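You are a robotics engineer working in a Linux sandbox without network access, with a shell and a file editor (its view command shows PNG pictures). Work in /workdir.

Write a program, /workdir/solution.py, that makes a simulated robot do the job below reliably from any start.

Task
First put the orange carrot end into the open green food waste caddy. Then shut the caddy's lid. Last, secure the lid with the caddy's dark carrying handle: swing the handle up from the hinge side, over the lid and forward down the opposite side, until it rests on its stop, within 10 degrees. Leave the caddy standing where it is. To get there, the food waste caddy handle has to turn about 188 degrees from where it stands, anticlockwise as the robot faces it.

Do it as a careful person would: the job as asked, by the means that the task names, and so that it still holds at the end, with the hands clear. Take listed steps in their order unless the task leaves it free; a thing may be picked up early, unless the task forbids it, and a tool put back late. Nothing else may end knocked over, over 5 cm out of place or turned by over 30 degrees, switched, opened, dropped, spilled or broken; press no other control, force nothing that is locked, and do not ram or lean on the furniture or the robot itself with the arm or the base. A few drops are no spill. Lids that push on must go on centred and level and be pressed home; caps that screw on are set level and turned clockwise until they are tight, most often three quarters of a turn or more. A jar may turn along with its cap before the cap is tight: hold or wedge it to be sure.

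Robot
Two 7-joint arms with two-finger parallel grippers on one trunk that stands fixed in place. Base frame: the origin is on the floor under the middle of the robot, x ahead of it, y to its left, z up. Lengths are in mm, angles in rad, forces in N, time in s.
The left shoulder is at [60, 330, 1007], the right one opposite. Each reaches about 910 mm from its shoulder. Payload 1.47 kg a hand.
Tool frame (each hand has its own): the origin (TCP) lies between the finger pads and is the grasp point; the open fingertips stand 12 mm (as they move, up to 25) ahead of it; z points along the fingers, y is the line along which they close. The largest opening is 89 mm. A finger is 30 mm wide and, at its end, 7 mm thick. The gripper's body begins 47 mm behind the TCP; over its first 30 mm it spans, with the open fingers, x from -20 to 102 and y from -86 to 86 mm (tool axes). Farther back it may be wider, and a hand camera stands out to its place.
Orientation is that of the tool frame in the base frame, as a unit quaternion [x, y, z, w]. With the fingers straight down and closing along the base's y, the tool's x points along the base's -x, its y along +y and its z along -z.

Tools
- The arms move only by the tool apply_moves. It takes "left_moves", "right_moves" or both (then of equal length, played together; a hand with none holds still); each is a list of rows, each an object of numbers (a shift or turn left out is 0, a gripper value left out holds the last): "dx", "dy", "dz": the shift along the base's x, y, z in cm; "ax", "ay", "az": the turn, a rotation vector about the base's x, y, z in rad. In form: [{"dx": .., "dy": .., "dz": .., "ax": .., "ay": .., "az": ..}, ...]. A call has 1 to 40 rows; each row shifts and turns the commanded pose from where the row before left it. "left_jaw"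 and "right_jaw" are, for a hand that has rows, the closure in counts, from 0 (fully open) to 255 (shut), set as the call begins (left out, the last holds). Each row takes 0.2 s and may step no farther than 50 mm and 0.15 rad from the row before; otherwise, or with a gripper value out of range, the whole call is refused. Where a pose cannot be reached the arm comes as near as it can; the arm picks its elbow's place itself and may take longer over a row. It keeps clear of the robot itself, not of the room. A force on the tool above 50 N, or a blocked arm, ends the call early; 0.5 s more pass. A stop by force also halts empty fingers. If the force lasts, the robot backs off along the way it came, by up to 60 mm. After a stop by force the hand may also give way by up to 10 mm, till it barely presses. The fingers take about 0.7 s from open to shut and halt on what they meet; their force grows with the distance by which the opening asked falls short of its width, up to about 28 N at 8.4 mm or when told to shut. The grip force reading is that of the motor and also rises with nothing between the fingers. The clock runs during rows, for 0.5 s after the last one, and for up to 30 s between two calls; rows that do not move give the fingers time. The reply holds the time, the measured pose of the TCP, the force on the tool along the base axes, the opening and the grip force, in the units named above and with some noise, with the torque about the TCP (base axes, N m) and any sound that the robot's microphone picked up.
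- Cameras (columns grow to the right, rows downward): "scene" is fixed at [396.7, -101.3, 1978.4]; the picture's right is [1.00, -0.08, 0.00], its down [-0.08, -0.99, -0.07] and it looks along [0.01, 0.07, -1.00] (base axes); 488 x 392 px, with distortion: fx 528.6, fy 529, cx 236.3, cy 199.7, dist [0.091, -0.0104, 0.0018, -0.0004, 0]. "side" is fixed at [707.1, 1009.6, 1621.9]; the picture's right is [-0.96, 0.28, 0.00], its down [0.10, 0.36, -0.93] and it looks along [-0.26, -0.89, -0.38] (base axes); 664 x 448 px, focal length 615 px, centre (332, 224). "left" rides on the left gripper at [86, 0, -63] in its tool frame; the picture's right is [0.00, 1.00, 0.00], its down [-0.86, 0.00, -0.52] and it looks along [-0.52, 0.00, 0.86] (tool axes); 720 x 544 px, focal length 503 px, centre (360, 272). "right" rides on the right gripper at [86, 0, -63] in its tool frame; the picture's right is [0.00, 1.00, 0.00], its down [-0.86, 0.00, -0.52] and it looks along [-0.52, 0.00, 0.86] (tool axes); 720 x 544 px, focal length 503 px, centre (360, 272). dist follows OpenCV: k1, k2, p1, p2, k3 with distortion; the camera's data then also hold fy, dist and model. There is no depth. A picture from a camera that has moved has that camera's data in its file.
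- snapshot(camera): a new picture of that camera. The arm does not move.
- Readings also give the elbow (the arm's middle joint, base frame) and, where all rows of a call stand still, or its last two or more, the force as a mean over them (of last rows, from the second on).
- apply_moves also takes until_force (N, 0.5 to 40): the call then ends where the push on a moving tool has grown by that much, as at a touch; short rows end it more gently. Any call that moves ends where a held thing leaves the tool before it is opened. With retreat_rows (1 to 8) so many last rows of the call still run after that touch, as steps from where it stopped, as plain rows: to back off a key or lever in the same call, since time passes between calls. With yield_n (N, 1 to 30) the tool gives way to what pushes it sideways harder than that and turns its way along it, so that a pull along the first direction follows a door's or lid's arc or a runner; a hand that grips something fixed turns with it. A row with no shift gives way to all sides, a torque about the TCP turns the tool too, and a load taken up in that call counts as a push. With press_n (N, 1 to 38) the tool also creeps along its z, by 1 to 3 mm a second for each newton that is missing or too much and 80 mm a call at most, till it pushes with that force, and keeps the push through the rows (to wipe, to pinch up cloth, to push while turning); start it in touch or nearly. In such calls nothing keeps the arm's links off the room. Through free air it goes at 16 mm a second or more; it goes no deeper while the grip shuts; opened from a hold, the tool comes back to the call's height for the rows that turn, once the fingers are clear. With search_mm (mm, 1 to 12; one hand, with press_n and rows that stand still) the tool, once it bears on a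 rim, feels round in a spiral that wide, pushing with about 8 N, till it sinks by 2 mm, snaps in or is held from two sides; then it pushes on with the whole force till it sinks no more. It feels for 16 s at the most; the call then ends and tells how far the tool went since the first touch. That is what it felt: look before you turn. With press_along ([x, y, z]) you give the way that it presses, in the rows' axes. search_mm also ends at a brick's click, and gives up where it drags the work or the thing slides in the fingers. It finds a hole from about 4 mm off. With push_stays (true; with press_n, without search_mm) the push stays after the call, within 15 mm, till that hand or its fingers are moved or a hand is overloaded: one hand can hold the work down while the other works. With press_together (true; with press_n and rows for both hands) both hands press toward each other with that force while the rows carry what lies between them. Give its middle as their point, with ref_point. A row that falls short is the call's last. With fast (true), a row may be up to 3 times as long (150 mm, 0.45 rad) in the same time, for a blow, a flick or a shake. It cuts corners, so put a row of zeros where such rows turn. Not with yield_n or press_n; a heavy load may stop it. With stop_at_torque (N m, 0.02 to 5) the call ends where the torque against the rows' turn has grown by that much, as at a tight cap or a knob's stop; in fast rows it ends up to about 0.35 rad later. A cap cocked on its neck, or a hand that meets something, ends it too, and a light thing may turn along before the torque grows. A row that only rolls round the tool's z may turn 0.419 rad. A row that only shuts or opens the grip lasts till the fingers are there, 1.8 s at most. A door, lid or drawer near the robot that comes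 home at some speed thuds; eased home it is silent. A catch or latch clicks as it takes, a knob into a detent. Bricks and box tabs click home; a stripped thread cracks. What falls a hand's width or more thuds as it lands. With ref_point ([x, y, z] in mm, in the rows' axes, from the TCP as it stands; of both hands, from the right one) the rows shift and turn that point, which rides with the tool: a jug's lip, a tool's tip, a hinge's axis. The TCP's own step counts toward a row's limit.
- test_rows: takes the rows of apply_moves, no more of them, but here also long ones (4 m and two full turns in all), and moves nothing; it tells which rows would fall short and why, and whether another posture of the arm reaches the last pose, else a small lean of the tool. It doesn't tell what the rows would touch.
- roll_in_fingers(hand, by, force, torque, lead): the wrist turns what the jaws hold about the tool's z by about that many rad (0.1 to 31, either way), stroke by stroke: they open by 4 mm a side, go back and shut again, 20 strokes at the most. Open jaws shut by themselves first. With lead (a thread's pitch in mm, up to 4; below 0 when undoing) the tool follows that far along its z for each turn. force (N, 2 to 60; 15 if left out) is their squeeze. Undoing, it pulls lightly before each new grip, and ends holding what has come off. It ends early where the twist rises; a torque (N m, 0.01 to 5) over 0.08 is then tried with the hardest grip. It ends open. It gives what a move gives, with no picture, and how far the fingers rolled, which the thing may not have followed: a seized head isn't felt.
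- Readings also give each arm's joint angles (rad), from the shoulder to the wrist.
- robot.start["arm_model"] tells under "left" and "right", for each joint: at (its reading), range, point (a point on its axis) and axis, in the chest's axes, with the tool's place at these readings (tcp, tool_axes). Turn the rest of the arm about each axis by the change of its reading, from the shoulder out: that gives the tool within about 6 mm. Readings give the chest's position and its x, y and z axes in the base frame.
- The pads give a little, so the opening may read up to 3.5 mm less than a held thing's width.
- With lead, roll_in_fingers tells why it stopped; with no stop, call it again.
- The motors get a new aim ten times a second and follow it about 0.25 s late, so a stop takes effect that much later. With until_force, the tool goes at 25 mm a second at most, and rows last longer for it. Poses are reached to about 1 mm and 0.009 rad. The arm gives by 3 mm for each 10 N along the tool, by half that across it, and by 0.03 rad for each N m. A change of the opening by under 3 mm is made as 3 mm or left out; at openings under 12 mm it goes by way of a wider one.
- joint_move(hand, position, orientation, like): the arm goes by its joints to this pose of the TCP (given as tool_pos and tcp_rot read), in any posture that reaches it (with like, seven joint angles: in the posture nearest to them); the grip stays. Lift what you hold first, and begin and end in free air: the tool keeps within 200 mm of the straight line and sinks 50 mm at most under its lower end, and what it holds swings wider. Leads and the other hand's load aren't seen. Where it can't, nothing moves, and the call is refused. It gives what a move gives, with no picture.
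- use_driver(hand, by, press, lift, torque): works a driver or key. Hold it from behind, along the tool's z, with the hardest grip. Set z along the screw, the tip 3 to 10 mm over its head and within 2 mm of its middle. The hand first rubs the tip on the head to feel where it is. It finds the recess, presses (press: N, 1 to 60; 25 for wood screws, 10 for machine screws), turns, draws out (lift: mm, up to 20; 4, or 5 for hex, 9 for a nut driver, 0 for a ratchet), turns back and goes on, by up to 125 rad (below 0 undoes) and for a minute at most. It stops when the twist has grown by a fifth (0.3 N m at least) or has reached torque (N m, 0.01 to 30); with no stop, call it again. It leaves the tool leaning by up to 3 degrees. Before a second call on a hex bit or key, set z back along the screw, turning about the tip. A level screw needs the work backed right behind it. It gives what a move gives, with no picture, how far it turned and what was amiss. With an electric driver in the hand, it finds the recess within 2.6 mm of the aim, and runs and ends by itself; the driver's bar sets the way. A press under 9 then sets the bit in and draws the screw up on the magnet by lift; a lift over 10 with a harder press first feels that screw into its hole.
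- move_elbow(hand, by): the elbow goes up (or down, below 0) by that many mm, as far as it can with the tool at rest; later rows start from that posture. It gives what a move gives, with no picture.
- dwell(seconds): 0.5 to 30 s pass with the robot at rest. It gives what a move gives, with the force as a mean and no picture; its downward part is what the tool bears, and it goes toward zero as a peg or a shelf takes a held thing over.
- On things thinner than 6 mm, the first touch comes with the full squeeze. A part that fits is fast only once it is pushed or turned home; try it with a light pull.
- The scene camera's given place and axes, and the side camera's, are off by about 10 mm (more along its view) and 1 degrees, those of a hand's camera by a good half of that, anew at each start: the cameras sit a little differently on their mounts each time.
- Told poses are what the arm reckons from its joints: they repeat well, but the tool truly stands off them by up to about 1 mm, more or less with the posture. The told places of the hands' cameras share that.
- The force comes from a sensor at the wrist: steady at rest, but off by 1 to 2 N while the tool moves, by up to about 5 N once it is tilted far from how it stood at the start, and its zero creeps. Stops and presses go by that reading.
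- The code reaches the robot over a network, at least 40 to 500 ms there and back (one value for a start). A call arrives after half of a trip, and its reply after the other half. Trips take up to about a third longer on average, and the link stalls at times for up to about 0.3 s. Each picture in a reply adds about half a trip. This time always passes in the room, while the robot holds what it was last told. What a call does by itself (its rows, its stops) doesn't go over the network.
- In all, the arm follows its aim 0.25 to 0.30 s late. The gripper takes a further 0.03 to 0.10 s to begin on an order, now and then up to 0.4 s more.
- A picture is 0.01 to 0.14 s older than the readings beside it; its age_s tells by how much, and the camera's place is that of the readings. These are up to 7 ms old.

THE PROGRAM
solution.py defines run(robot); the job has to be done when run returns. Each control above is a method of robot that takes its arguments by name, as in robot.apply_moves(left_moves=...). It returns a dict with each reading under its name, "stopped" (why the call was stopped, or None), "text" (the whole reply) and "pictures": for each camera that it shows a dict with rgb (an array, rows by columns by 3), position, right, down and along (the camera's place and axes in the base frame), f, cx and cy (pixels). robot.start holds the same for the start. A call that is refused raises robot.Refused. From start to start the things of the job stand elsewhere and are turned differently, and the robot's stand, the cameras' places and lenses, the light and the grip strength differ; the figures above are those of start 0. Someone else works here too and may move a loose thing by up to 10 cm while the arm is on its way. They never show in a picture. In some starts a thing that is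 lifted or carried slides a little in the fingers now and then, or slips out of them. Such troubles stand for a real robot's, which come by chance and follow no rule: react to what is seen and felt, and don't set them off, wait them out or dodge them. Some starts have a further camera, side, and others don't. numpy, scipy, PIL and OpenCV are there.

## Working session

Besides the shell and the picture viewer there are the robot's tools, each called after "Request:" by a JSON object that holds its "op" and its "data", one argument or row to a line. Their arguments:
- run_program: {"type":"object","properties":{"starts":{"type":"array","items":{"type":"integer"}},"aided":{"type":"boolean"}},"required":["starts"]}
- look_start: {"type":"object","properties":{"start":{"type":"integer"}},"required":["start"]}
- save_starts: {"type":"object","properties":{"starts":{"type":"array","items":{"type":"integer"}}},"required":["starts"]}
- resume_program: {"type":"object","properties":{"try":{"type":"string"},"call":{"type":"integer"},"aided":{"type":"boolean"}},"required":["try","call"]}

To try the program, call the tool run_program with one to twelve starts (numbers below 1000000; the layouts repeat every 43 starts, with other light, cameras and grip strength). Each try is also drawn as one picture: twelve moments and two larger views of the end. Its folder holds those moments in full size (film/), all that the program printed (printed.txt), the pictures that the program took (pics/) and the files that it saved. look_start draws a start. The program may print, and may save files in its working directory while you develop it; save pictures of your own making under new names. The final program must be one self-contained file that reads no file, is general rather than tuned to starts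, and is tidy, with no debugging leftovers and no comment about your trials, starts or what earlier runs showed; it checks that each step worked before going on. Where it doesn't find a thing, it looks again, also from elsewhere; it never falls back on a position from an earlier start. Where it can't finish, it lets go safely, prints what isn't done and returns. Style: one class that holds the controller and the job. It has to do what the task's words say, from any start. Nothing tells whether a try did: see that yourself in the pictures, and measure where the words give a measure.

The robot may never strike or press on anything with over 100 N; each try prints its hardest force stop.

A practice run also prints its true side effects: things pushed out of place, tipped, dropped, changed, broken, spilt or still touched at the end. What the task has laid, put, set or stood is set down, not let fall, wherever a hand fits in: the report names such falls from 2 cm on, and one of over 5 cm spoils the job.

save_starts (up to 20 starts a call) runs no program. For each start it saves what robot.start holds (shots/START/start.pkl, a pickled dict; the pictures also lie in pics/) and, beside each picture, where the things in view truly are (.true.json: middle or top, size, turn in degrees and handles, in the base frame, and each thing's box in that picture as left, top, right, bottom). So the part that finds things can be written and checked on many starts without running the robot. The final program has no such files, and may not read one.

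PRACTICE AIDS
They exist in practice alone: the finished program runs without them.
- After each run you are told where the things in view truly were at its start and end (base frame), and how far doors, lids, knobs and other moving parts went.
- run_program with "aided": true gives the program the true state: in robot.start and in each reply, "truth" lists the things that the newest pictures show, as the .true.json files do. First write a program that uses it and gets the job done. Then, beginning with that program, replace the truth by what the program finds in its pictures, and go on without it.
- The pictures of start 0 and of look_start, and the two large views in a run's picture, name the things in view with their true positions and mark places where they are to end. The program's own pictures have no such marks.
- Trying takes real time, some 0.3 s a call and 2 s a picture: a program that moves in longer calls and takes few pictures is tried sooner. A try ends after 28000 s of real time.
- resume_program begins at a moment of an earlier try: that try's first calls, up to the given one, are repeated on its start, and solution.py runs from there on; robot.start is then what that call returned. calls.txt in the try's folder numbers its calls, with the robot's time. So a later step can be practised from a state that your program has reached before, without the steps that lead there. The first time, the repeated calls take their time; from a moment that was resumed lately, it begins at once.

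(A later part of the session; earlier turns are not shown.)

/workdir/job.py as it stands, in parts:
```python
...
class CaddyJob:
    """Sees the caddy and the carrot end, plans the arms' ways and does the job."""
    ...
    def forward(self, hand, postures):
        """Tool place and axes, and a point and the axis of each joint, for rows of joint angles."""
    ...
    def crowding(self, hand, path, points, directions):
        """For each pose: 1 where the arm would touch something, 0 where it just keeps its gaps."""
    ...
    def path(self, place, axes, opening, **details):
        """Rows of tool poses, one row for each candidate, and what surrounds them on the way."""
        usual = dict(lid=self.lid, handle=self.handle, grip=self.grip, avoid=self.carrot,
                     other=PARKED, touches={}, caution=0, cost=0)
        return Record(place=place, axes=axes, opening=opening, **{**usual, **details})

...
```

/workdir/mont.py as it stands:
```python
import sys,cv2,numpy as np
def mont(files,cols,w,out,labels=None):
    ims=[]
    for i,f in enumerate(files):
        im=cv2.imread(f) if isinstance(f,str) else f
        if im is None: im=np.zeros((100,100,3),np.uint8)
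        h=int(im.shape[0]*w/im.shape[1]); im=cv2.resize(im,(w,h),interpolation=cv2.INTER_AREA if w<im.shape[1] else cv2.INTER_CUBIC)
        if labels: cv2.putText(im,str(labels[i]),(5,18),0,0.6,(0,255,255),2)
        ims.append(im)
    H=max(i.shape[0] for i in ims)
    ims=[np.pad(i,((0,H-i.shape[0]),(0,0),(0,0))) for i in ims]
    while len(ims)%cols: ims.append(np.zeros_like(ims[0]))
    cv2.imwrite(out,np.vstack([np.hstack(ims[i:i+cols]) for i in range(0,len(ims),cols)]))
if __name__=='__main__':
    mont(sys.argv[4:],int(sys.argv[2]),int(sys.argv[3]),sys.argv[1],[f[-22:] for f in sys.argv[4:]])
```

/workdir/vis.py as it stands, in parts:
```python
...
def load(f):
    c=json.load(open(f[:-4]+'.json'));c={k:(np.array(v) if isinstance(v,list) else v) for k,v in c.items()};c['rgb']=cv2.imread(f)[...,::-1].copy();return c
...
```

```bash
cd /workdir; sed -n 68,112p src/c_plan.py; cat src/b_see.py
```

```text
        radial, normal = about(LID_PIVOT, lid)
        plate = np.minimum(outside_outline(radial - LID_MIDDLE, y, LID),
                           outside_outline(radial - LID_MIDDLE, y, TAB))
        lid_gap = outside_box(plate, np.maximum(LID_FACES[0] - normal, normal - LID_FACES[1]))
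        radial, normal = about(HANDLE_PIVOT, handle)
        strap = np.maximum(np.abs(outside_outline(radial, y, HANDLE)) - STRAP[0], -8 - radial)
        return dict(tub=tub, lid=lid_gap, handle=outside_box(strap, np.abs(normal) - STRAP[1]),
                    counter=z - np.float32(FLOOR_Z) * (wall < 0))

    def trespass(self, centres, radii):
        """How deep balls reach into the space beyond the work, where other things may stand.

        Lanes from the robot to the caddy and to the carrot end count as clear, and so does the
        space above the crockery around the place where the carrot end was first found.
        """
        flat, height = centres * [1, 1, 0], centres[..., 2] - self.origin[2]

        def beside(first_y, last, radius):
            return outside_capsule(flat, np.array([150.0, first_y, 0]), last * [1, 1, 0], radius)

        depths = [centres[..., 0] - 300, BOTTLE_HEIGHT - height]
        for middle, radius in ((self.origin, 205), (self.carrot, 85)):
            if middle is not None:
                depths += [beside(first_y, middle, radius) for first_y in (-200, 200)]
        if self.work_area is not None:
            depths.append(np.maximum(beside(self.work_area[1], self.work_area, 300), CROCKERY_HEIGHT - height))
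        return np.maximum(0, np.minimum.reduce(depths) + radii)

    def crowding(self, hand, path, points, directions):
        """For each pose: 1 where the arm would touch something, 0 where it just keeps its gaps."""
        steps = path.place.shape[1]
        balls = np.array([gripper_balls(w) for w in np.broadcast_to(path.opening, steps)])
        gripper = path.place[:, :, None] + balls[..., :3] @ np.swapaxes(path.axes, -1, -2)
        arm, arm_radii = self.arm_balls(hand, points, directions)
        centres = np.concatenate([gripper, arm], 2)
        radii = np.r_[balls[0, :, 3], arm_radii].astype(np.float32)
        wanted = np.r_[balls[0, :, 4], np.full(len(arm_radii), 18)].astype(np.float32) + path.caution
        gaps = self.caddy_gaps(centres, path.lid, path.handle)
        for part, when in path.touches.items():
            gaps[part][:, when, :FINGER_BALLS] = 1e3
        crowding = 1 - ((np.minimum.reduce(list(gaps.values())) - radii) / wanted).min(2)
        if path.grip is not None:
            gaps = self.caddy_gaps((path.place + path.axes @ path.grip.place)[:, :, None], path.lid, path.handle)
            gap = np.minimum.reduce([gaps[part][..., 0] for part in ("tub", "lid", "handle")]) - 21
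            crowding = np.maximum(crowding, 1 - gap / (5 + path.caution))

    # ------------------------------------------------------------------ seeing

    def view(self, name, picture):
        """A picture's colour maps together with its camera's data."""
        red, green, blue = np.moveaxis(cv2.GaussianBlur(picture["rgb"].astype(np.float32), (0, 0), 0.7), -1, 0)
        total, excess = red + green + blue + 30, green - 0.65 * red - 0.35 * blue
        orange = (red - green > ORANGE * total) & (np.abs(green - blue - 0.8 * (red - green)) < 0.4 * (red - green))
        view = Record(name=name, slot=self.slots[name], red=red, orange=orange, excess=excess, green=excess / total,
                      position=np.array(picture["position"], float),
                      axes=np.array([picture["right"], picture["down"], picture["along"]], float),
                      focal=np.array([picture["f"], picture.get("fy", picture["f"])], float),
                      centre=np.array([picture["cx"], picture["cy"]], float) - 0.5,
                      distortion=np.array(picture.get("dist", np.zeros(5)), float))
        view.green[self.robot_mask(view) > 0] = np.nan
        return view

    def robot_mask(self, view):
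        """Where in a picture the arms may hide the caddy."""
        mask = np.zeros(view.green.shape, np.uint8)
        farthest = self.project(view, self.origin + 150 * UP)[1] + 100
        for hand in HANDS:
            place, axes = self.pose(hand)
            gripper = gripper_balls(self.reading(hand, "grip_width"))
            arm, radii = self.arm_balls(hand, *self.forward(hand, self.posture(hand)[None])[2:])
            pixels, depths = self.project(view, np.vstack([place + gripper[:, :3] @ axes.T, arm[0]]))
            margin = 7 + 2 * np.sqrt(self.covariance[view.slot[0], view.slot[0]])
            for pixel, depth, radius in zip(pixels, depths, np.r_[gripper[:, 3], radii] + margin):
                if radius < depth < farthest and np.abs(pixel).max() < 3000:
                    cv2.circle(mask, pixel.astype(int).tolist(), int(radius * view.focal[0] / depth), 1, -1)
        return mask

    def camera(self, view, error=None):
        """The camera's true place and axes (rows), given its mounting error."""
        error = self.estimate[view.slot] if error is None else error
        return view.position + error[:3] @ view.axes, turn(error[3:]) @ view.axes

    def project(self, view, points, error=None):
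        """Pixels and depths of points."""
        position, axes = self.camera(view, error)
        x, y, depth = np.moveaxis((points - position) @ axes.T, -1, 0)
        x, y = x / np.maximum(depth, 1), y / np.maximum(depth, 1)
        k1, k2, p1, p2, k3 = view.distortion
        r = np.minimum(x * x + y * y, 1.5)
        gain = 1 + r * (k1 + r * (k2 + r * k3))
        bent = vectors(x * gain + 2 * p1 * x * y + p2 * (r + 2 * x * x),
                       y * gain + 2 * p2 * x * y + p1 * (r + 2 * y * y))
        return view.centre + view.focal * bent, depth

    def at_height(self, view, pixels, height):
        """The points at a height that pixels show; NaN where the ray does not get there."""
        position, axes = self.camera(view)
        bent = (np.reshape(pixels, (-1, 1, 2)) - view.centre) / view.focal
        flat = cv2.undistortPoints(bent, np.eye(3), view.distortion)[:, 0]
        rays = vectors(*flat.T, 1) @ axes
        reach = np.where(rays[:, 2] < -0.05, (height - position[2]) / np.minimum(rays[:, 2], -0.05), np.nan)
        return position + reach[:, None] * rays

    def silhouette(self, view, solids, error=None, scale=1):
        """The caddy's mask in a picture, or None where the camera is too close to tell."""
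        mask = np.zeros(view.green[::scale, ::scale].shape, np.uint8)
        pixels, depth = self.project(view, np.vstack(solids), error)
        if depth.min() < 30:
            return None
        for part in np.split(pixels, np.cumsum([len(solid) for solid in solids])[:-1]):
            cv2.fillConvexPoly(mask, cv2.convexHull(np.int32(part * 8 / scale)), 1, shift=3)
        return mask

    def outline(self, view, solids, error):
        """Points on the caddy's outline: the two corners each lies between, its share, its normal."""
        hulls, found, first = [], [], 0
        for solid in solids:
            pixels = self.project(view, solid, error)[0]
            order = cv2.convexHull(pixels.astype(np.float32), returnPoints=False)[:, 0]
            sides = np.roll(pixels[order], -1, 0) - pixels[order]
            hulls.append((order + first, pixels[order], sides, unit(sides[:, ::-1] * [1, -1])))
            first += len(solid)
        for own, (order, corners, sides, normals) in enumerate(hulls):
            ends = np.r_[0, np.cumsum(length(sides))]
            along = np.arange(0, ends[-1], max(5, ends[-1] / 300))
            side = np.searchsorted(ends, along, "right") - 1
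            share = (along - ends[side]) / length(sides[side])
            pixels = corners[side] + share[:, None] * sides[side]
            free = np.all((pixels > 4) & (pixels < np.array(view.green.shape[::-1]) - 5), 1)
            for other, (_, other_corners, _, other_normals) in enumerate(hulls):
                if other != own:
                    free &= dot((pixels + 2 * normals[side])[:, None] - other_corners, other_normals).max(1) > 1.5
            found.append([value[free] for value in (order[side], np.roll(order, -1)[side], share, normals[side])])
        return [np.concatenate(values) for values in zip(*found)]

    def edge_evidence(self, view, values, reach):
        """Normal equations for the caddy and one camera from green edges near the outline, and their fit."""
        solids = caddy_solids(values[:5])
        depth = self.project(view, np.vstack(solids), values[5:])[1]
        if depth.min() < 30:
            return np.zeros((11, 11)), np.zeros(11), 0
        a, b, share, normals = self.outline(view, solids, values[5:])
        if len(a) < 10:
            return np.zeros((11, 11)), np.zeros(11), 0

        def drawn(values):
            corners = np.vstack(caddy_solids(values[:5]))
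            return self.project(view, corners[a] + share[:, None] * (corners[b] - corners[a]), values[5:])[0]

        pixels, reach = drawn(values), max(3, reach * view.focal[0] / depth.mean())
        steps = np.array([1, 1, 1, 0.002, 0.002, 1, 1, 1, 0.002, 0.002, 0.002]) / 10
        effect = np.stack([dot(drawn(values + step) - pixels, normals) for step in np.diag(steps)], 1) / steps
        offsets = np.arange(-reach - 4, reach + 4.1, 0.5)
        across = pixels[:, None] + offsets[:, None] * normals[:, None]
        excess, green = sample(view.excess, across), sample(view.green, across)
        fall = np.nan_to_num(excess[:, 6:-10] - excess[:, 10:-6])
        border = (green[:, 3:-13] > GREEN + 0.005) & (np.maximum(green[:, 14:-2], green[:, 16:]) < GREEN - 0.005)
        offsets, rows = offsets[8:-8], np.arange(len(a))
        peak = (border * fall / (1 + (offsets / reach) ** 2)).argmax(1).clip(2, len(offsets) - 3)
        before, top, after = (fall[rows, peak + shift] for shift in (-2, 0, 2))
        miss = offsets[peak] + np.clip(0.5 * (after - before) / np.maximum(2 * top - before - after, 0.1), -1, 1)
        weight = border[rows, peak] * (top > 3) / (1 + (2.5 * miss / reach) ** 2) / max(1.5, reach / 4) ** 2
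        normal, gradient = effect.T @ (effect * weight[:, None]), effect.T @ (weight * miss)
        if view.name in HANDS:  # The arm's own small error differs from picture to picture.
            own = np.diag(np.repeat([0.6, 0.0015], 3) ** -2)
            absorbed = normal[:, 5:] @ np.linalg.inv(own + normal[5:, 5:])
            normal, gradient = normal - absorbed @ normal[5:], gradient - absorbed @ gradient[5:]
        return normal, gradient, np.sum((weight > 0) * np.exp(-miss ** 2))

    def fit_caddy(self, guess, slack):
        """The estimate fitted to the latest views, or None if it does not explain them."""
        prior, covariance = np.r_[guess, self.estimate[5:]], self.covariance.copy()
        covariance[:5, :5] += np.diag(np.square(slack))
        estimate, trust = prior.copy(), np.linalg.inv(covariance)
        for reach in (60, 45, 32, 22, 15, 10, 7, 5, 3, 2, 2):
            normal, gradient, merit = trust.copy(), trust @ (prior - estimate), 0
            for view in self.views:
                index = np.r_[0:5, view.slot]
                view_normal, view_gradient, edges = self.edge_evidence(view, estimate[index], reach)
                normal[np.ix_(index, index)] += view_normal
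                gradient[index] += view_gradient
                merit += edges
            estimate += np.linalg.solve(normal, gradient)

        filled, stray = 0, 0
        for view in self.views:
            mask = self.silhouette(view, caddy_solids(estimate[:5]), estimate[view.slot])
            if mask is None or mask[np.isfinite(view.green)].sum() < 1500:
                continue
            green = cv2.morphologyEx(np.uint8(view.green > GREEN), cv2.MORPH_OPEN, np.ones((3, 3)))
            labels = cv2.connectedComponents(green)[1]
            near = np.isin(labels, labels[(green & mask) > 0])
            beyond = cv2.distanceTransform(1 - mask, cv2.DIST_L2, 3) > 2 + 0.008 * np.sqrt(mask.sum())
            filled = max(filled, (green & mask).sum() / mask[np.isfinite(view.green)].sum())
            stray = max(stray, (near & beyond).sum() / mask.sum())
        if filled < 0.55 or stray > 0.02:
            return None
        merit -= (estimate - prior) @ trust @ (estimate - prior) / 2 + 10 * abs(estimate[4] - self.lid)
        return Record(estimate=estimate, covariance=np.linalg.inv(normal), merit=merit)

    def search_caddy(self, yaw):
        """The x, y, z, yaw (near this one) and lid angle that best cover what is green, or None."""
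        views = [(view, view.green[::4, ::4] > GREEN, view.green[::4, ::4] <= GREEN) for view in self.views]
        views = [(view, green, other) for view, green, other in views if green.sum() > 100]
        if not views:
            return None
        spots = np.vstack([self.at_height(view, 4 * np.median(np.argwhere(green), 0)[::-1], self.origin[2] + 160)
                           for view, green, _ in views])
        if np.isnan(spots).all():
            return None

        def score(members, _):
            members[:, 3:] = np.clip(members[:, 3:], [yaw - 0.9, 0], [yaw + 0.9, LID_OPEN])
            overlap = -0.08 * np.abs(members[:, 4] - self.lid)
            for index, member in enumerate(members):
                solids = caddy_solids(member)
                for view, green, other in views:
                    mask = self.silhouette(view, solids, scale=4)
                    if mask is not None:
                        trust = 0.25 if view.name in HANDS else 1
                        overlap[index] += trust * (mask & green).sum() / (green.sum() + (mask & other).sum())
            return members, -overlap, overlap

        x, y, _ = np.nanmedian(spots, 0)
        population = self.random.normal([x, y, self.origin[2], yaw, 0], [45, 45, 0, 0.5, 0], (250, 5))
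        population[:, 4] = self.random.choice([self.lid, self.lid, 0, LID_OPEN], 250)
        return self.evolve(population, np.array([25, 25, 0, 0.3, 0.1]), score, 5)[0]

    def find_caddy(self, lid=None):
        """Update the caddy from the latest views: near its last place first, else anywhere."""
        guess = np.r_[self.estimate[:4], self.estimate[4] if lid is None else lid]
        fit = self.covariance[0, 0] < 50 ** 2 and self.fit_caddy(guess, [4, 4, 0, 0.04, 0.05])
        if not fit:
            if not self.surveyed:  # A mistaken first sighting must not linger in the cameras' errors.
                self.estimate[2], self.estimate[5:], self.covariance = WORKTOP_HEIGHT, 0, self.first_covariance
            # Shut, the caddy looks the same from behind, so it is sought near its last heading.
            quarters = (0, 1, 2, 3) if guess[4] > 0.3 else (-0.4, 0.4)
            guesses = [self.search_caddy(guess[3] + quarter * np.pi / 2) for quarter in quarters]
            fits = [self.fit_caddy(rough, [40, 40, 0, 0.3, 0.2]) for rough in guesses if rough is not None]
            fit = max(filter(None, fits), key=lambda fit: fit.merit, default=None)
        if fit:
            self.estimate, self.covariance = fit.estimate, fit.covariance
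        return bool(fit)

    def orange_blobs(self, view):
        """The roundish orange blobs of the carrot end's size in a view."""
        blobs, (rows, columns) = [], view.orange.shape
        orange = cv2.morphologyEx(np.uint8(view.orange), cv2.MORPH_CLOSE, np.ones((3, 3)))
        for contour in cv2.findContours(orange, cv2.RETR_EXTERNAL, cv2.CHAIN_APPROX_SIMPLE)[0]:
            hull = cv2.convexHull(contour)
            moments, (left, top, width, height) = cv2.moments(hull), cv2.boundingRect(hull)
            if moments["m00"] < 15:
                continue
            pixel = np.array([moments["m10"], moments["m01"]]) / moments["m00"]
            place = self.at_height(view, pixel, self.origin[2] + CARROT_HEIGHT / 2)[0]
            scale = view.focal[0] / self.project(view, place)[1]
            size = (2 * np.sqrt(moments["m00"] / np.pi) + 0.5) / scale
            short, long = sorted(cv2.minAreaRect(hull)[1])
            if 16 < size < 46 and long < 3 * short:
                box = np.s_[top:top + height, left:left + width]
                cut = min(left, top, columns - left - width, rows - top - height) < 2
                whole = size > 29 and long < 1.5 * short and not cut
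                bright = np.percentile(view.red[box][orange[box] > 0], 75) > 0.68 * np.median(view.red)
                blobs.append(Record(view=view, pixel=pixel, place=place, whole=whole, bright=bright,
                                    weight=(1 if whole else 0.01) * scale ** 2))
        return blobs

    def in_caddy(self, blob):
        """Whether a blob lies on the caddy's floor and is seen through its opening."""
        low, high = ((self.at_height(blob.view, blob.pixel, self.origin[2] + z)[0] - self.origin) @ self.axes
                     for z in (FLOOR_Z + CARROT_HEIGHT / 2, RIM_Z))
        return outside_outline(*low[:2], BASE) < 0 and outside_outline(*high[:2], RIM) < 0

    def carrot_in_caddy(self):
        return any(self.in_caddy(blob) for view in self.views for blob in self.orange_blobs(view))

    def counter_blobs(self, views):
        """The blobs within reach on the counter that are too bright to be coffee."""
        return [blob for view in views for blob in self.orange_blobs(view)
                if blob.bright and not self.in_caddy(blob)
                and min(length(blob.place - arm.points[1]) for arm in self.arms.values()) < 1000]

    def spot_carrot(self, earlier=()):
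        """Update the carrot end's place on the counter from the latest views; False if they lack it.

        A blob counts if it lies near the last known place, or if a view from elsewhere confirms it.
        """
        blobs = self.counter_blobs(self.views)
        witnesses, best_score, best = blobs + self.counter_blobs(earlier), 0, None
        for blob in blobs:
            group = [other for other in blobs if length(other.place - blob.place) < 45]
            familiar = self.carrot is not None and length(blob.place - self.carrot) < 130
            confirmed = any(length(other.place - blob.place) < 45 and
                            length(other.view.position - blob.view.position) > 150 for other in witnesses)
            score = (familiar + confirmed) * sum(1 if other.whole else 0.3 for other in group)
            if blob.whole and score > best_score:
                best_score = score
                best = np.average([other.place for other in group], 0, [other.weight for other in group])
        self.carrot = self.carrot if best is None else best
        self.work_area = best if self.work_area is None else self.work_area
        return best is not None

    def measure_handle(self):
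        """The handle's angle, from where its strap shows as a dark band on the green; None if unseen."""
        angles = np.arange(HANDLE_STOP - 12 * DEGREE, HANDLE_BACK + 12 * DEGREE, DEGREE)
        arm = np.arange(30, 110, 4.0)
        bar = np.arange(-98, 100, 4.0)
        radius = np.r_[arm, arm, np.full(len(bar), HANDLE[0])]
        aside = np.r_[np.repeat([-HANDLE[1], HANDLE[1]], len(arm)), bar]
        radial = swung(angles)[0][:, None]
        points = HANDLE_PIVOT + radius[:, None] * radial + aside[:, None] * ASIDE
        runs = np.where((radius < HANDLE[0])[:, None], radial, ASIDE)
        points, runs = self.origin + points @ self.axes.T, runs @ self.axes.T
        evidence = np.zeros(len(angles))
        for view in self.views:
            pixels, depth = self.project(view, points)
            across = unit(self.project(view, points + runs)[0] - pixels)[..., ::-1] * [1, -1]
            flank = across * (13 * view.focal[0] / np.maximum(depth, 30))[..., None]
            strap, left, right = (sample(view.green, pixels + side * flank) for side in (0, -1, 1))
            sides = np.minimum(left, right)
            band = (sides > GREEN) & (strap < 0.5 * sides) & (depth > 30)
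            evidence += band.sum(1)
        evidence = np.convolve(evidence, np.ones(5) / 5, "same")
        peak = np.argmax(evidence)
        rival = evidence[np.abs(angles - angles[peak]) > 20 * DEGREE].max()
        if evidence[peak] < 8 or rival > 0.7 * evidence[peak]:
            return None
        close = np.abs(angles - angles[peak]) < 8 * DEGREE
        return np.average(angles[close], weights=evidence[close])
```

```bash
cd /workdir; ls runs | tail -12; cat runs/022_start22/dev.txt | cut -c1-220 | head -60; cat off.py; cat balls.py
```

```text
017_start0
018_start0
019_start1
020_start1
020_start7
021_start2
022_start10
022_start14
022_start19
022_start22
022_start4
022_start6
[  14.8] hop_along left True dq 0.01  (0.0s)
[  21.4] hop_along right True dq 0.01  (0.0s)
Done: find the caddy
[  21.4] spot_carrot True [707.16 115.67 913.38] | T [706.0, 116.0, 912.0] (0.0s)
[  21.4] best_plan put_path right cost 0.1 fault 0.04 v [ 0.   -6.94 24.72 -0.13  0.02  0.95] q [ 0.29  0.13  0.15  1.39  0.11  1.35 -0.1 ] (10.2s)
[  21.4] best_plan <lambda> right cost 0.1 fault 0.00 v [ -2.28   1.08 520.     0.82] q [-0.2  -0.56  0.22  1.59  0.41  1.19  0.14] (0.4s)
[  37.2] hop_along right True dq 0.02  (0.0s)
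[  38.6] look ('right',) True o [612.29 -52.84 901.41] yaw 160.5 lid 108.0 sd [2.3  3.67 4.63] | T [612.0, -51.0, 994.0] yaw -109.0 lid 108.0 h -94.0 (0.3s)
[  38.6] best_plan <lambda> right cost 0.1 fault 0.00 v [ -3.61   0.74 518.98  -1.34] q [-0.11 -0.75  0.83  1.74 -0.07  1.04 -0.27] (0.3s)
[  44.5] hop_along right True dq 0.00  (0.0s)
[  45.9] look ('right',) True o [613.08 -50.11 898.82] yaw 160.9 lid 108.1 sd [1.56 1.22 1.74] | T [612.0, -51.0, 994.0] yaw -109.0 lid 108.0 h -94.0 (0.3s)
[  45.9] best_plan <lambda> right cost 0.2 fault 0.00 v [ -1.4    0.5  430.74   2.53] q [-0.15  0.49 -0.28  0.71  0.86  1.88  0.86] (0.3s)
[  53.3] hop_along right True dq 0.03  (0.0s)
[  54.7] look ('right',) True o [611.58 -49.67 899.44] yaw 161.0 lid 108.5 sd [1.18 1.21 1.2 ] | T [612.0, -51.0, 994.0] yaw -109.0 lid 108.0 h -94.0 (0.3s)
[  54.7] best_plan pick_path right cost 3.4 fault 0.20 v [-3.47 -0.79  0.24] q [-1.78 -1.49  1.22  0.93  1.18  1.32  0.76] (2.9s)
   MOVED 33 joint_move food waste caddy [612.0, -51.0, 994.0] -109.0 -> [613.0, -53.0, 994.0] -109.0
   HOP 33 crowd [-1.4  -0.75 -0.21  0.16  0.28  0.4   1.17  1.78] dq 0.07
[  74.5] hop_along right False dq 0.07 STOP stopped (right hand): the force on the tool passed its limit at 72 N (the readings are from after the stop); the commanded pose is now the measured one (0.0s)
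   HOP 34 crowd [ 1.78  1.1   0.18 -0.82 -1.88 -2.94 -3.   -2.95] dq 0.03
[  80.2] hop_along right True dq 0.00  (0.0s)
[  81.6] look ('right',) True o [612.34 -51.69 899.42] yaw 161.0 lid 108.4 sd [1.27 1.27 1.2 ] | T [613.0, -53.0, 994.0] yaw -109.0 lid 108.0 h -94.0 (0.2s)
[  81.6] spot_carrot True [706.59 116.58 911.42] | T [706.0, 116.0, 912.0] (0.0s)
[  81.6] adapt ok (0.6s)
[  89.5] move right True miss [ 0.63 -0.01 -0.81] F [0.1 0.  0.2] w 70.0 stop None [] (0.0s)
[  97.1] move right True miss [-0.82 -0.38  0.15] F [-0.1  0.   0.1] w 32.9 stop None [] (0.0s)
[ 107.5] hop_along right True dq 0.05  (0.0s)
[ 108.9] look ('right',) True o [612.41 -51.78 899.44] yaw 161.0 lid 108.4 sd [1.26 1.28 1.2 ] | T [613.0, -53.0, 994.0] yaw -109.0 lid 108.0 h -94.0 (0.2s)
[ 108.9] adapt ok (0.9s)
[ 122.5] move right True miss [-0.88 -0.46 -0.13] F [ 0.2 -0.2  0.2] w 32.9 stop None [] (0.0s)
[ 135.1] move right True miss [ 0.99 -0.03  0.  ] F [0.  0.1 0.2] w 42.7 stop None [] (0.0s)
[ 136.6] look ('right',) True o [612.23 -51.81 899.44] yaw 161.0 lid 108.5 sd [1.26 1.28 1.2 ] | T [613.0, -53.0, 994.0] yaw -109.0 lid 108.0 h -94.0 (0.2s)
[ 136.6] carrot_in_caddy True (0.0s)
Done: put the carrot end into the caddy
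[ 136.6] best_plan <lambda> right cost 0.6 fault 0.16 v [0.31 0.42 0.16 0.89 0.57 0.28] q [-0.23  0.18  0.28  1.18  0.51  1.15 -0.86] (9.3s)
[ 153.5] hop_along right True dq 0.01  (0.0s)
[ 154.9] look ('right',) True o [612.43 -52.41 899.76] yaw 161.4 lid 108.1 sd [0.95 1.09 1.1 ] | T [613.0, -53.0, 994.0] yaw -109.0 lid 108.0 h -94.0 (0.3s)
[ 154.9] adapt ok (1.2s)
[ 179.2] move right True miss [ 0.13  0.31 -0.37] F [0.1 0.1 0.4] w 42.7 stop None [] (0.0s)
[ 180.6] look ('right',) True o [614.79 -52.71 899.38] yaw 162.2 lid 2.8 sd [0.81 0.67 0.83] | T [614.0, -54.0, 994.0] yaw -108.0 lid 2.6 h -94.0 (0.3s)
[ 180.6] best_plan press_path right cost 0.3 fault 0.36 v [ 3.86 -0.16  2.34] q [ 0.34  0.47  0.35  0.78 -0.15  1.75 -0.12] (1.3s)
[ 191.7] hop_along right True dq 0.05  (0.0s)
[ 193.2] look ('right',) True o [616.07 -52.3  899.21] yaw 162.0 lid 2.8 sd [0.68 0.7  0.77] | T [614.0, -54.0, 994.0] yaw -108.0 lid 2.6 h -94.0 (0.3s)
[ 193.2] adapt ok (0.2s)
[ 199.0] move right True miss [-0.29 -0.23  0.04] F [0.2 0.2 0.4] w 0.0 stop None [] (0.0s)
    80 apply_moves 10 [] 1132.1 [0.8, 1.9, 9.9]
    81 apply_moves 16 ['heard: click'] 1127.6 [-2.4, 0.1, 16.0]
[ 208.1] move right False miss [  0.11  -1.13 -12.51] F [0.3 0.3 0. ] w 0.0 stop None [] (0.0s)
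[ 209.5] look ('right',) True o [616.28 -52.19 899.09] yaw 162.0 lid 0.1 sd [0.67 0.69 0.74] | T [615.0, -54.0, 994.0] yaw -108.0 lid -0.0 h -94.0 (0.3s)
[ 209.5] press_lid True (2.1s)
Done: shut the lid
[ 209.5] best_plan <lambda> left cost 0.9 fault 0.32 v [-0.85  0.67 -0.07  2.3   0.23  1.37] q [ 0.45  0.48 -0.5   1.57  1.67  1.19  2.85] (12.4s)
[ 229.0] hop_along right True dq 0.01  (0.0s)
[ 238.0] hop_along left True dq 0.05  (0.0s)
[ 239.5] look ('left',) True o [615.59 -52.91 899.06] yaw 162.8 lid -0.0 sd [0.74 0.75 0.74] | T [615.0, -54.0, 994.0] yaw -108.0 lid -0.0 h -94.0 (0.2s)
[ 239.5] adapt ok (1.7s)
[ 267.4] move left True miss [-0.38  0.8  -0.97] F [-0.4  0.2  0. ] w 44.4 stop None [] (0.0s)
[ 268.9] look ('left',) True o [615.21 -54.56 899.59] yaw 161.4 lid -0.2 sd [0.62 0.62 0.63] | T [615.0, -55.0, 994.0] yaw -109.0 lid -0.0 h 94.0 (0.3s)
[ 268.9] measure_handle -4.805505685218416 (0.0s)
Done: swing the handle onto its stop
[ 277.8] hop_along left True dq 0.01  (0.0s)
import os;os.environ['OMP_NUM_THREADS']=os.environ['OPENBLAS_NUM_THREADS']='1'
import sys,time,pickle,json,glob,numpy as np
from job import *
from shape import tpose,tload
np.set_printoptions(precision=2,suppress=True,linewidth=220)
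def make(s):
    d=pickle.load(open(f'/workdir/shots/{s}/start.pkl','rb'));T=tload(s);ps=tpose(T)
    for h in HANDS:d[h+'_joint angles']=PARKED.copy()
    j=CaddyJob(Record(start=d));j.estimate[:4]=*ps[:3],ps[3]/1000
    j.carrot=np.array([t for t in T if t['name']=='carrot end'][0]['centre']);j.T=list({t['name']:t for t in T}.values());j.work_area=j.carrot
    return j
def cb(part):return [(-1,1),(-1,1),(5,18),part.last]+CAGE_KNOTS
def one(s):
    j=make(s);o=[f'{s} {j.origin[:2]} yaw {np.degrees(np.arctan2(j.axes[1,0],j.axes[0,0])):.0f}']
    for name in sys.argv[1].split(','):
        j.estimate[4]=LID_OPEN if name in('pick','put','lid') else 0.
        sh,b={'pick':(j.pick_path,PICK_BOUNDS),'put':(j.put_path,PUT_BOUNDS),'lid':(lambda v:j.cage_path(v,LID_SWING),cb(LID_SWING)),
          'handle':(lambda v:j.cage_path(v,HANDLE_SWING),cb(HANDLE_SWING)),'press':(j.press_path,PRESS_BOUNDS)}[name]
        if name not in('pick','put'):j.carrot=None
        for h in HANDS:
            t=time.time();p=j.plan(h,sh,b)
            o.append(f'{name} {h[0]} c{p.cost:5.1f} f{p.fault:5.2f} '+(f'v{p.values[0,dict(pick=1,put=0,lid=3,handle=1,press=1)[name]]:6.2f}')+f' {time.time()-t:.0f}s')
    return ' | '.join(o)
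if __name__=='__main__':
    from multiprocessing import Pool
    S=eval(sys.argv[2]) if len(sys.argv)>2 else range(30)
    with Pool(2) as p:
        for r in p.imap(one,S):print(r,flush=True)
from job import *
import pickle,glob,sys,vis
from mont import mont
def replay(run):
    st,log=pickle.load(open(f'runs/{run}/log.pkl','rb'));files=sorted(glob.glob(f'runs/{run}/pics/*.png'))
    names={f.split('_')[-1][:-4] for f in files};st['pictures']={n:0 for n in('scene','side','left','right') if n in names or n in HANDS}
    j=CaddyJob(Record(start=st));files=[f for f in files if not f.split('/')[-1].startswith('000')];k=0
    for i,(n,a,r,est,h) in enumerate(log):
        if n!='snapshot':j.state=r;continue
        j.estimate=next((l[3] for l in log[i:] if l[0]!='snapshot'),est)
        yield j,i+1,a['camera'],vis.load(files[k]);k+=1
if __name__=='__main__':
    ims=[]
    for j,i,n,p in replay(sys.argv[1]):
        if n in HANDS or i not in eval(sys.argv[2]):continue
        v=j.view(n,p);im=cv2.resize(p['rgb'][...,::-1],None,fx=2,fy=2,interpolation=cv2.INTER_CUBIC);m=np.zeros(im.shape[:2],np.uint8)
        for h in HANDS:
            pl,ax=j.pose(h);g=gripper_balls(j.reading(h,'grip_width'));arm,r=j.arm_balls(h,*j.forward(h,j.posture(h)[None])[2:])
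            u,d=j.project(v,np.vstack([pl+g[:,:3]@ax.T,arm[0]]))
            for a,b,c in zip(u,d,np.r_[g[:,3],r]):cv2.circle(m,(2*a+.5).astype(int).tolist(),int(2*c*v.focal[0]/b),1,-1)
        cv2.drawContours(im,cv2.findContours(m,cv2.RETR_LIST,cv2.CHAIN_APPROX_NONE)[0],-1,(255,0,255),1);ims.append(im)
    mont(ims,2,900,'view/a.png')
```

```bash
cd /workdir; cat > h22.py <<'E'
from job import *
import pickle,sys
np.set_printoptions(precision=2,suppress=True,linewidth=220)
st,log=pickle.load(open('runs/022_start22/log.pkl','rb'));st['pictures']={n:0 for n in('scene','side','left','right')}
j=CaddyJob(Record(start=st));j.carrot=np.array([707,115.7,913.]);j.work_area=j.carrot
last=st
for i,(n,a,r,est,h) in enumerate(log):
    if n=='snapshot':continue
    if n=='joint_move' and 26<=i+1<=36:
        j.estimate=est;j.state=last
        q0=np.array(last['right_joint angles']);q1=np.array(a['like']);q2=np.array(r['right_joint angles'])
        Q=np.linspace(q0,q1,11);p,R,P,A=(v[None] for v in j.forward('right',Q))
        for c in (0,25):
            print(i+1,c,j.crowding('right',j.path(p,R,70,caution=c,other=np.array(r['left_joint angles'])),P,A)[0][0])
        print('   like',q1,'got',q2-q1,a['position'],r['right_tool_pos'],r['clock']-last['clock'])
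    last=r
E
python h22.py
```

```text
28 0 [-2.67 -2.47 -2.34 -2.28 -2.28 -2.36 -2.49 -2.69 -2.95 -3.26 -3.4 ]
28 25 [-2.67 -2.47 -2.34 -2.28 -2.28 -2.36 -2.49 -2.69 -2.95 -3.1  -3.09]
   like [-0.51  0.19  0.29  1.15  0.82  1.71  0.81] got [ 0.01 -0.   -0.01  0.    0.01  0.    0.  ] [584.2117583421497, -270.4359511734299, 1292.0482030662583] [584.0, -270.4, 1292.2] 3.9000000000000057
29 0 [-3.4  -3.44 -3.47 -3.5  -3.53 -3.56 -3.59 -3.63 -3.66 -3.69 -3.72]
29 25 [-3.08 -3.35 -3.47 -3.5  -3.53 -3.56 -3.59 -3.63 -3.66 -3.69 -3.72]
   like [-0.9  -0.12  0.72  1.39  0.91  1.6   0.89] got [ 0.05  0.01 -0.03  0.   -0.01 -0.01  0.01] [533.972994513206, -189.56269828088386, 1327.411361966924] [534.8, -190.1, 1326.7] 1.5999999999999943
30 0 [-3.73 -3.75 -3.77 -3.79 -3.81 -3.83 -3.84 -3.86 -3.88 -3.9  -3.92]
30 25 [-3.73 -3.75 -3.77 -3.79 -3.81 -3.83 -3.84 -3.86 -3.88 -3.9  -3.92]
   like [-1.23 -0.47  0.95  1.42  0.93  1.52  0.92] got [ 0.06  0.04 -0.01  0.   -0.05 -0.03  0.02] [533.198149337943, -139.121437471158, 1323.9669869504337] [533.6, -139.7, 1323.8] 1.5
31 0 [-4.   -4.01 -4.02 -4.04 -4.05 -3.98 -3.78 -3.65 -3.57 -3.56 -3.55]
31 25 [-4.   -4.01 -4.02 -3.9  -3.78 -3.65 -3.51 -3.36 -3.2  -3.04 -2.87]
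   like [-1.49 -0.92  1.08  1.26  0.99  1.44  0.86] got [ 0.02  0.02  0.02  0.01 -0.04 -0.03  0.01] [568.7777506560452, -21.301788552402684, 1288.210402696231] [568.6, -21.6, 1287.8] 2.4000000000000057
32 0 [-3.49 -3.43 -3.37 -3.23 -3.15 -3.12 -3.15 -3.24 -3.39 -2.24 -1.32]
32 25 [-2.95 -2.77 -2.6  -2.41 -2.22 -2.03 -1.71 -0.94 -0.13  0.55  0.63]
   like [-1.72 -1.37  1.19  1.    1.14  1.34  0.78] got [ 0.01  0.02  0.03  0.   -0.04 -0.01  0.  ] [633.1482242862448, 117.66379848370559, 1095.2650279562881] [633.1, 116.7, 1095.3] 1.6999999999999886
33 0 [-1.4  -0.49  0.19  0.48  0.87  1.94  2.52  2.29  1.77  0.7   0.03]
33 25 [0.65 0.71 0.84 0.9  0.98 1.18 1.3  1.25 1.15 0.94 0.81]
   like [-1.78 -1.49  1.22  0.93  1.18  1.32  0.76] got [ 0.02  0.07  0.01  0.01 -0.05  0.01  0.02] [648.7046899232879, 135.6925571952022, 1012.904918545861] [640.5, 129.4, 1054.9] 1.4000000000000057
34 0 [ 1.78  1.32  0.73  0.06 -0.64 -1.36 -2.1  -2.85 -2.95 -2.9  -2.86]
34 25 [ 1.15  1.06  0.95  0.82  0.68  0.54  0.4   0.26  0.11 -0.03 -0.18]
   like [-1.74 -1.46  1.21  0.87  1.16  1.31  0.77] got [ 0.01  0.01  0.03  0.01 -0.03 -0.01  0.  ] [620.9396323531228, 177.49854048130993, 1038.3285157800572] [620.3, 176.6, 1038.3] 3.700000000000003
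35 0 [-2.95 -2.9  -2.86 -2.81 -2.58 -2.05 -1.57 -1.17 -0.86 -0.56  0.03]
35 25 [-0.17 -0.05  0.08  0.2   0.31  0.41  0.5   0.58  0.64  0.7   0.81]
   like [-1.78 -1.49  1.22  0.93  1.18  1.32  0.76] got [ 0.  0.  0.  0. -0. -0. -0.] [648.704689923288, 135.69255719520186, 1012.9049185458612] [648.5, 135.9, 1013.3] 2.0
```

```bash
cd /workdir; grep -n -B3 -A3 REFUSED runs/022_start19/dev.txt | cut -c1-260 | head -50; grep -h REFUSED runs/*/dev.txt runs/*/printed.txt | sort | uniq -c | cut -c1-250; grep -n -i refus runs/022_start19/calls.txt | head -3 | cut -c1-400; sed -n 76,100p runs/022_start19/calls.txt | cut -c1-300
```

```text
10-[  53.1] hop_along left True dq 0.00  (0.0s)
11-[  54.3] look ('left',) True o [ 625.32 -185.12  899.06] yaw 4.2 lid 108.2 sd [2.84 2.39 1.86] | T [624.0, -182.0, 994.0] yaw 94.0 lid 108.0 h -94.0 (0.3s)
12-[  54.3] best_plan <lambda> left cost 0.8 fault 0.00 v [  1.22   0.5  400.    -0.34] q [ 0.09  1.01 -0.36  0.64  1.87  1.87 -1.32] (0.3s)
13:   REFUSED joint_move it found no way there; nothing moved
14-[  59.1] hop_along left False dq 0.68 STOP None (0.0s)
15:   REFUSED joint_move it found no way there; nothing moved
16-[  59.1] hop_along left False dq 0.68 STOP None (0.0s)
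17:   REFUSED joint_move it found no way there; nothing moved
18-[  59.1] hop_along left False dq 0.68 STOP None (0.0s)
19:   REFUSED joint_move it found no way there; nothing moved
20-[  59.1] hop_along left False dq 0.68 STOP None (0.0s)
21-[  59.1] best_plan <lambda> left cost 0.7 fault 0.00 v [  1.22   0.5  400.19  -0.34] q [ 0.09  1.01 -0.36  0.64  1.87  1.87 -1.31] (0.3s)
22:   REFUSED joint_move it found no way there; nothing moved
23-[  59.1] hop_along left False dq 0.68 STOP None (0.0s)
24:   REFUSED joint_move it found no way there; nothing moved
25-[  59.1] hop_along left False dq 0.68 STOP None (0.0s)
26:   REFUSED joint_move it found no way there; nothing moved
27-[  59.1] hop_along left False dq 0.68 STOP None (0.0s)
28:   REFUSED joint_move it found no way there; nothing moved
29-[  59.1] hop_along left False dq 0.68 STOP None (0.0s)
30-[  59.1] best_plan <lambda> left cost 1.0 fault 0.00 v [  1.37   0.5  428.77  -2.54] q [ 0.35  0.56 -0.43  0.65  0.86  1.66  1.16] (0.3s)
31-   HOP 21 crowd [-3.84 -3.81 -3.78 -3.75 -3.72 -3.69 -3.66 -3.63] dq 0.13
      8    REFUSED joint_move it found no way there; nothing moved
76 187.9 s joint_move
77 189.1 s joint_move
78 190.3 s dwell
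79 190.4 s snapshot
80 190.7 s snapshot
81 191.0 s snapshot
82 195.2 s apply_moves
83 197.5 s apply_moves
84 199.9 s apply_moves
85 203.6 s apply_moves
86 204.8 s dwell
87 205.0 s snapshot
88 205.3 s snapshot
89 205.6 s snapshot
90 219.9 s joint_move
91 221.6 s joint_move
92 222.7 s joint_move
93 224.4 s apply_moves
94 226.8 s joint_move
95 228.3 s joint_move
96 229.3 s joint_move
97 230.6 s dwell
98 230.7 s snapshot
99 231.0 s snapshot
100 231.3 s snapshot
```

```bash
cd /workdir; cat > h19.py <<'E'
from job import *
import pickle,sys
np.set_printoptions(precision=2,suppress=True,linewidth=220)
st,log=pickle.load(open('runs/022_start19/log.pkl','rb'));st['pictures']={n:0 for n in('scene','side','left','right')}
j=CaddyJob(Record(start=st))
for i,(n,a,r,est,h) in enumerate(log[:24]):
    if n=='joint_move':print(i+1,r['clock'],a['hand'],np.array(a['like']),np.array(r[a['hand']+'_joint angles'])-a['like'],r[a['hand']+'_tool_pos'])
    if n=='joint_move' and r['clock']<59.2:q=np.array(r['left_joint angles']);j.estimate=est;j.state=r
g=np.array([0.09,1.01,-0.36,0.64,1.87,1.87,-1.32]);Q=np.linspace(q,g,8);p,R,P,A=j.forward('left',Q);print(Q);print(p);print(P[:,3]);print(P[:,5]);print(R[:,:,2])
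print(j.arms['left'].range.T)
E
python h19.py
```

```text
1 6.2 left [ 0.6  -0.74 -0.33  1.77 -0.24  1.99 -1.64] [-0.  0.  0. -0.  0.  0.  0.] [290.8, 370.8, 1245.8]
2 8.2 left [ 0.05 -0.75 -0.14  1.82 -0.1   1.94 -0.69] [ 0.   -0.   -0.    0.01 -0.   -0.    0.  ] [268.8, 390.9, 1250.9]
3 9.8 left [-0.35 -0.75  0.    1.85  0.    1.9   0.  ] [-0.01  0.    0.   -0.    0.    0.   -0.  ] [266.0, 405.6, 1247.8]
4 11.7 right [ 0.67 -0.33 -0.28  1.08 -0.07  2.34 -1.64] [-0.01 -0.01  0.    0.01  0.   -0.01  0.  ] [283.9, -285.5, 1357.0]
5 13.6 right [ 0.16 -0.54 -0.14  1.47 -0.03  2.12 -0.82] [ 0.01  0.   -0.   -0.   -0.    0.    0.  ] [282.5, -351.8, 1312.8]
6 15.4 right [-0.35 -0.75  0.    1.85  0.    1.9   0.  ] [-0.01  0.    0.    0.    0.01 -0.   -0.  ] [266.0, -405.1, 1247.4]
7 47.4 left [-0.13 -0.39  0.34  1.61  0.38  1.12  0.16] [ 0.    0.01 -0.   -0.01 -0.    0.01 -0.  ] [498.2, 130.7, 1362.7]
8 48.6 left [-0.07 -0.3   0.42  1.55  0.48  0.93  0.21] [ 0.01  0.01 -0.   -0.01 -0.01  0.    0.01] [511.0, 50.5, 1397.8]
13 53.1 left [-0.05 -0.52  0.96  1.78 -0.15  0.67 -0.19] [-0. -0.  0.  0. -0. -0.  0.] [322.2, -158.3, 1328.4]
18 57.4 left [-0.   -0.01  0.52  1.4   0.53  1.07 -0.57] [-0.03  0.01  0.03 -0.01 -0.    0.01  0.  ] [520.3, -39.2, 1319.1]
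19 59.1 left [ 0.05  0.5   0.08  1.02  1.2   1.47 -0.94] [-0.    0.    0.   -0.   -0.   -0.    0.01] [659.3, 45.6, 1263.0]
20 63.5 left [ 0.2   0.53 -0.17  0.84  1.03  1.56  0.11] [-0.02 -0.    0.03  0.   -0.02 -0.01  0.  ] [661.4, 67.3, 1254.1]
21 65.8 left [ 0.35  0.56 -0.43  0.65  0.86  1.66  1.16] [-0.05 -0.01  0.13  0.01 -0.09 -0.03  0.02] [655.5, 87.7, 1258.8]
[[ 0.04  0.5   0.09  1.02  1.19  1.47 -0.94]
 [ 0.05  0.57  0.02  0.97  1.29  1.52 -0.99]
 [ 0.06  0.64 -0.04  0.91  1.39  1.58 -1.05]
 [ 0.06  0.72 -0.1   0.86  1.48  1.64 -1.1 ]
 [ 0.07  0.79 -0.17  0.8   1.58  1.7  -1.16]
 [ 0.08  0.86 -0.23  0.75  1.68  1.75 -1.21]
 [ 0.08  0.94 -0.3   0.69  1.77  1.81 -1.27]
 [ 0.09  1.01 -0.36  0.64  1.87  1.87 -1.32]]
[[ 659.4    45.41 1263.34]
 [ 674.14   55.87 1253.42]
 [ 686.82   65.2  1242.86]
 [ 697.21   73.12 1231.59]
 [ 705.1    79.39 1219.54]
 [ 710.31   83.78 1206.62]
 [ 712.71   86.17 1192.75]
 [ 712.16   86.49 1177.84]]
[[ 245.25  317.29 1239.55]
 [ 262.04  318.58 1225.22]
 [ 277.59  319.71 1209.82]
 [ 291.82  320.73 1193.47]
 [ 304.71  321.62 1176.29]
 [ 316.21  322.42 1158.4 ]
 [ 326.3   323.14 1139.93]
 [ 334.98  323.79 1120.99]]
[[ 580.96  280.61 1335.85]
 [ 600.87  295.89 1314.67]
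 [ 618.63  309.29 1292.87]
 [ 634.4   320.63 1270.66]
 [ 648.35  329.77 1248.14]
 [ 660.64  336.59 1225.36]
 [ 671.42  340.99 1202.31]
 [ 680.81  342.9  1178.91]]
[[ 0.01 -0.95 -0.32]
 [-0.01 -0.96 -0.26]
 [-0.03 -0.98 -0.21]
 [-0.05 -0.99 -0.15]
 [-0.08 -0.99 -0.11]
 [-0.11 -0.99 -0.06]
 [-0.14 -0.99 -0.02]
 [-0.18 -0.98  0.01]]
[[-3.05 -2.02 -3.05 -0.05 -3.05 -1.66 -3.05]
 [ 3.05  2.06  3.05  3.16  3.05  3.11  3.05]]
```

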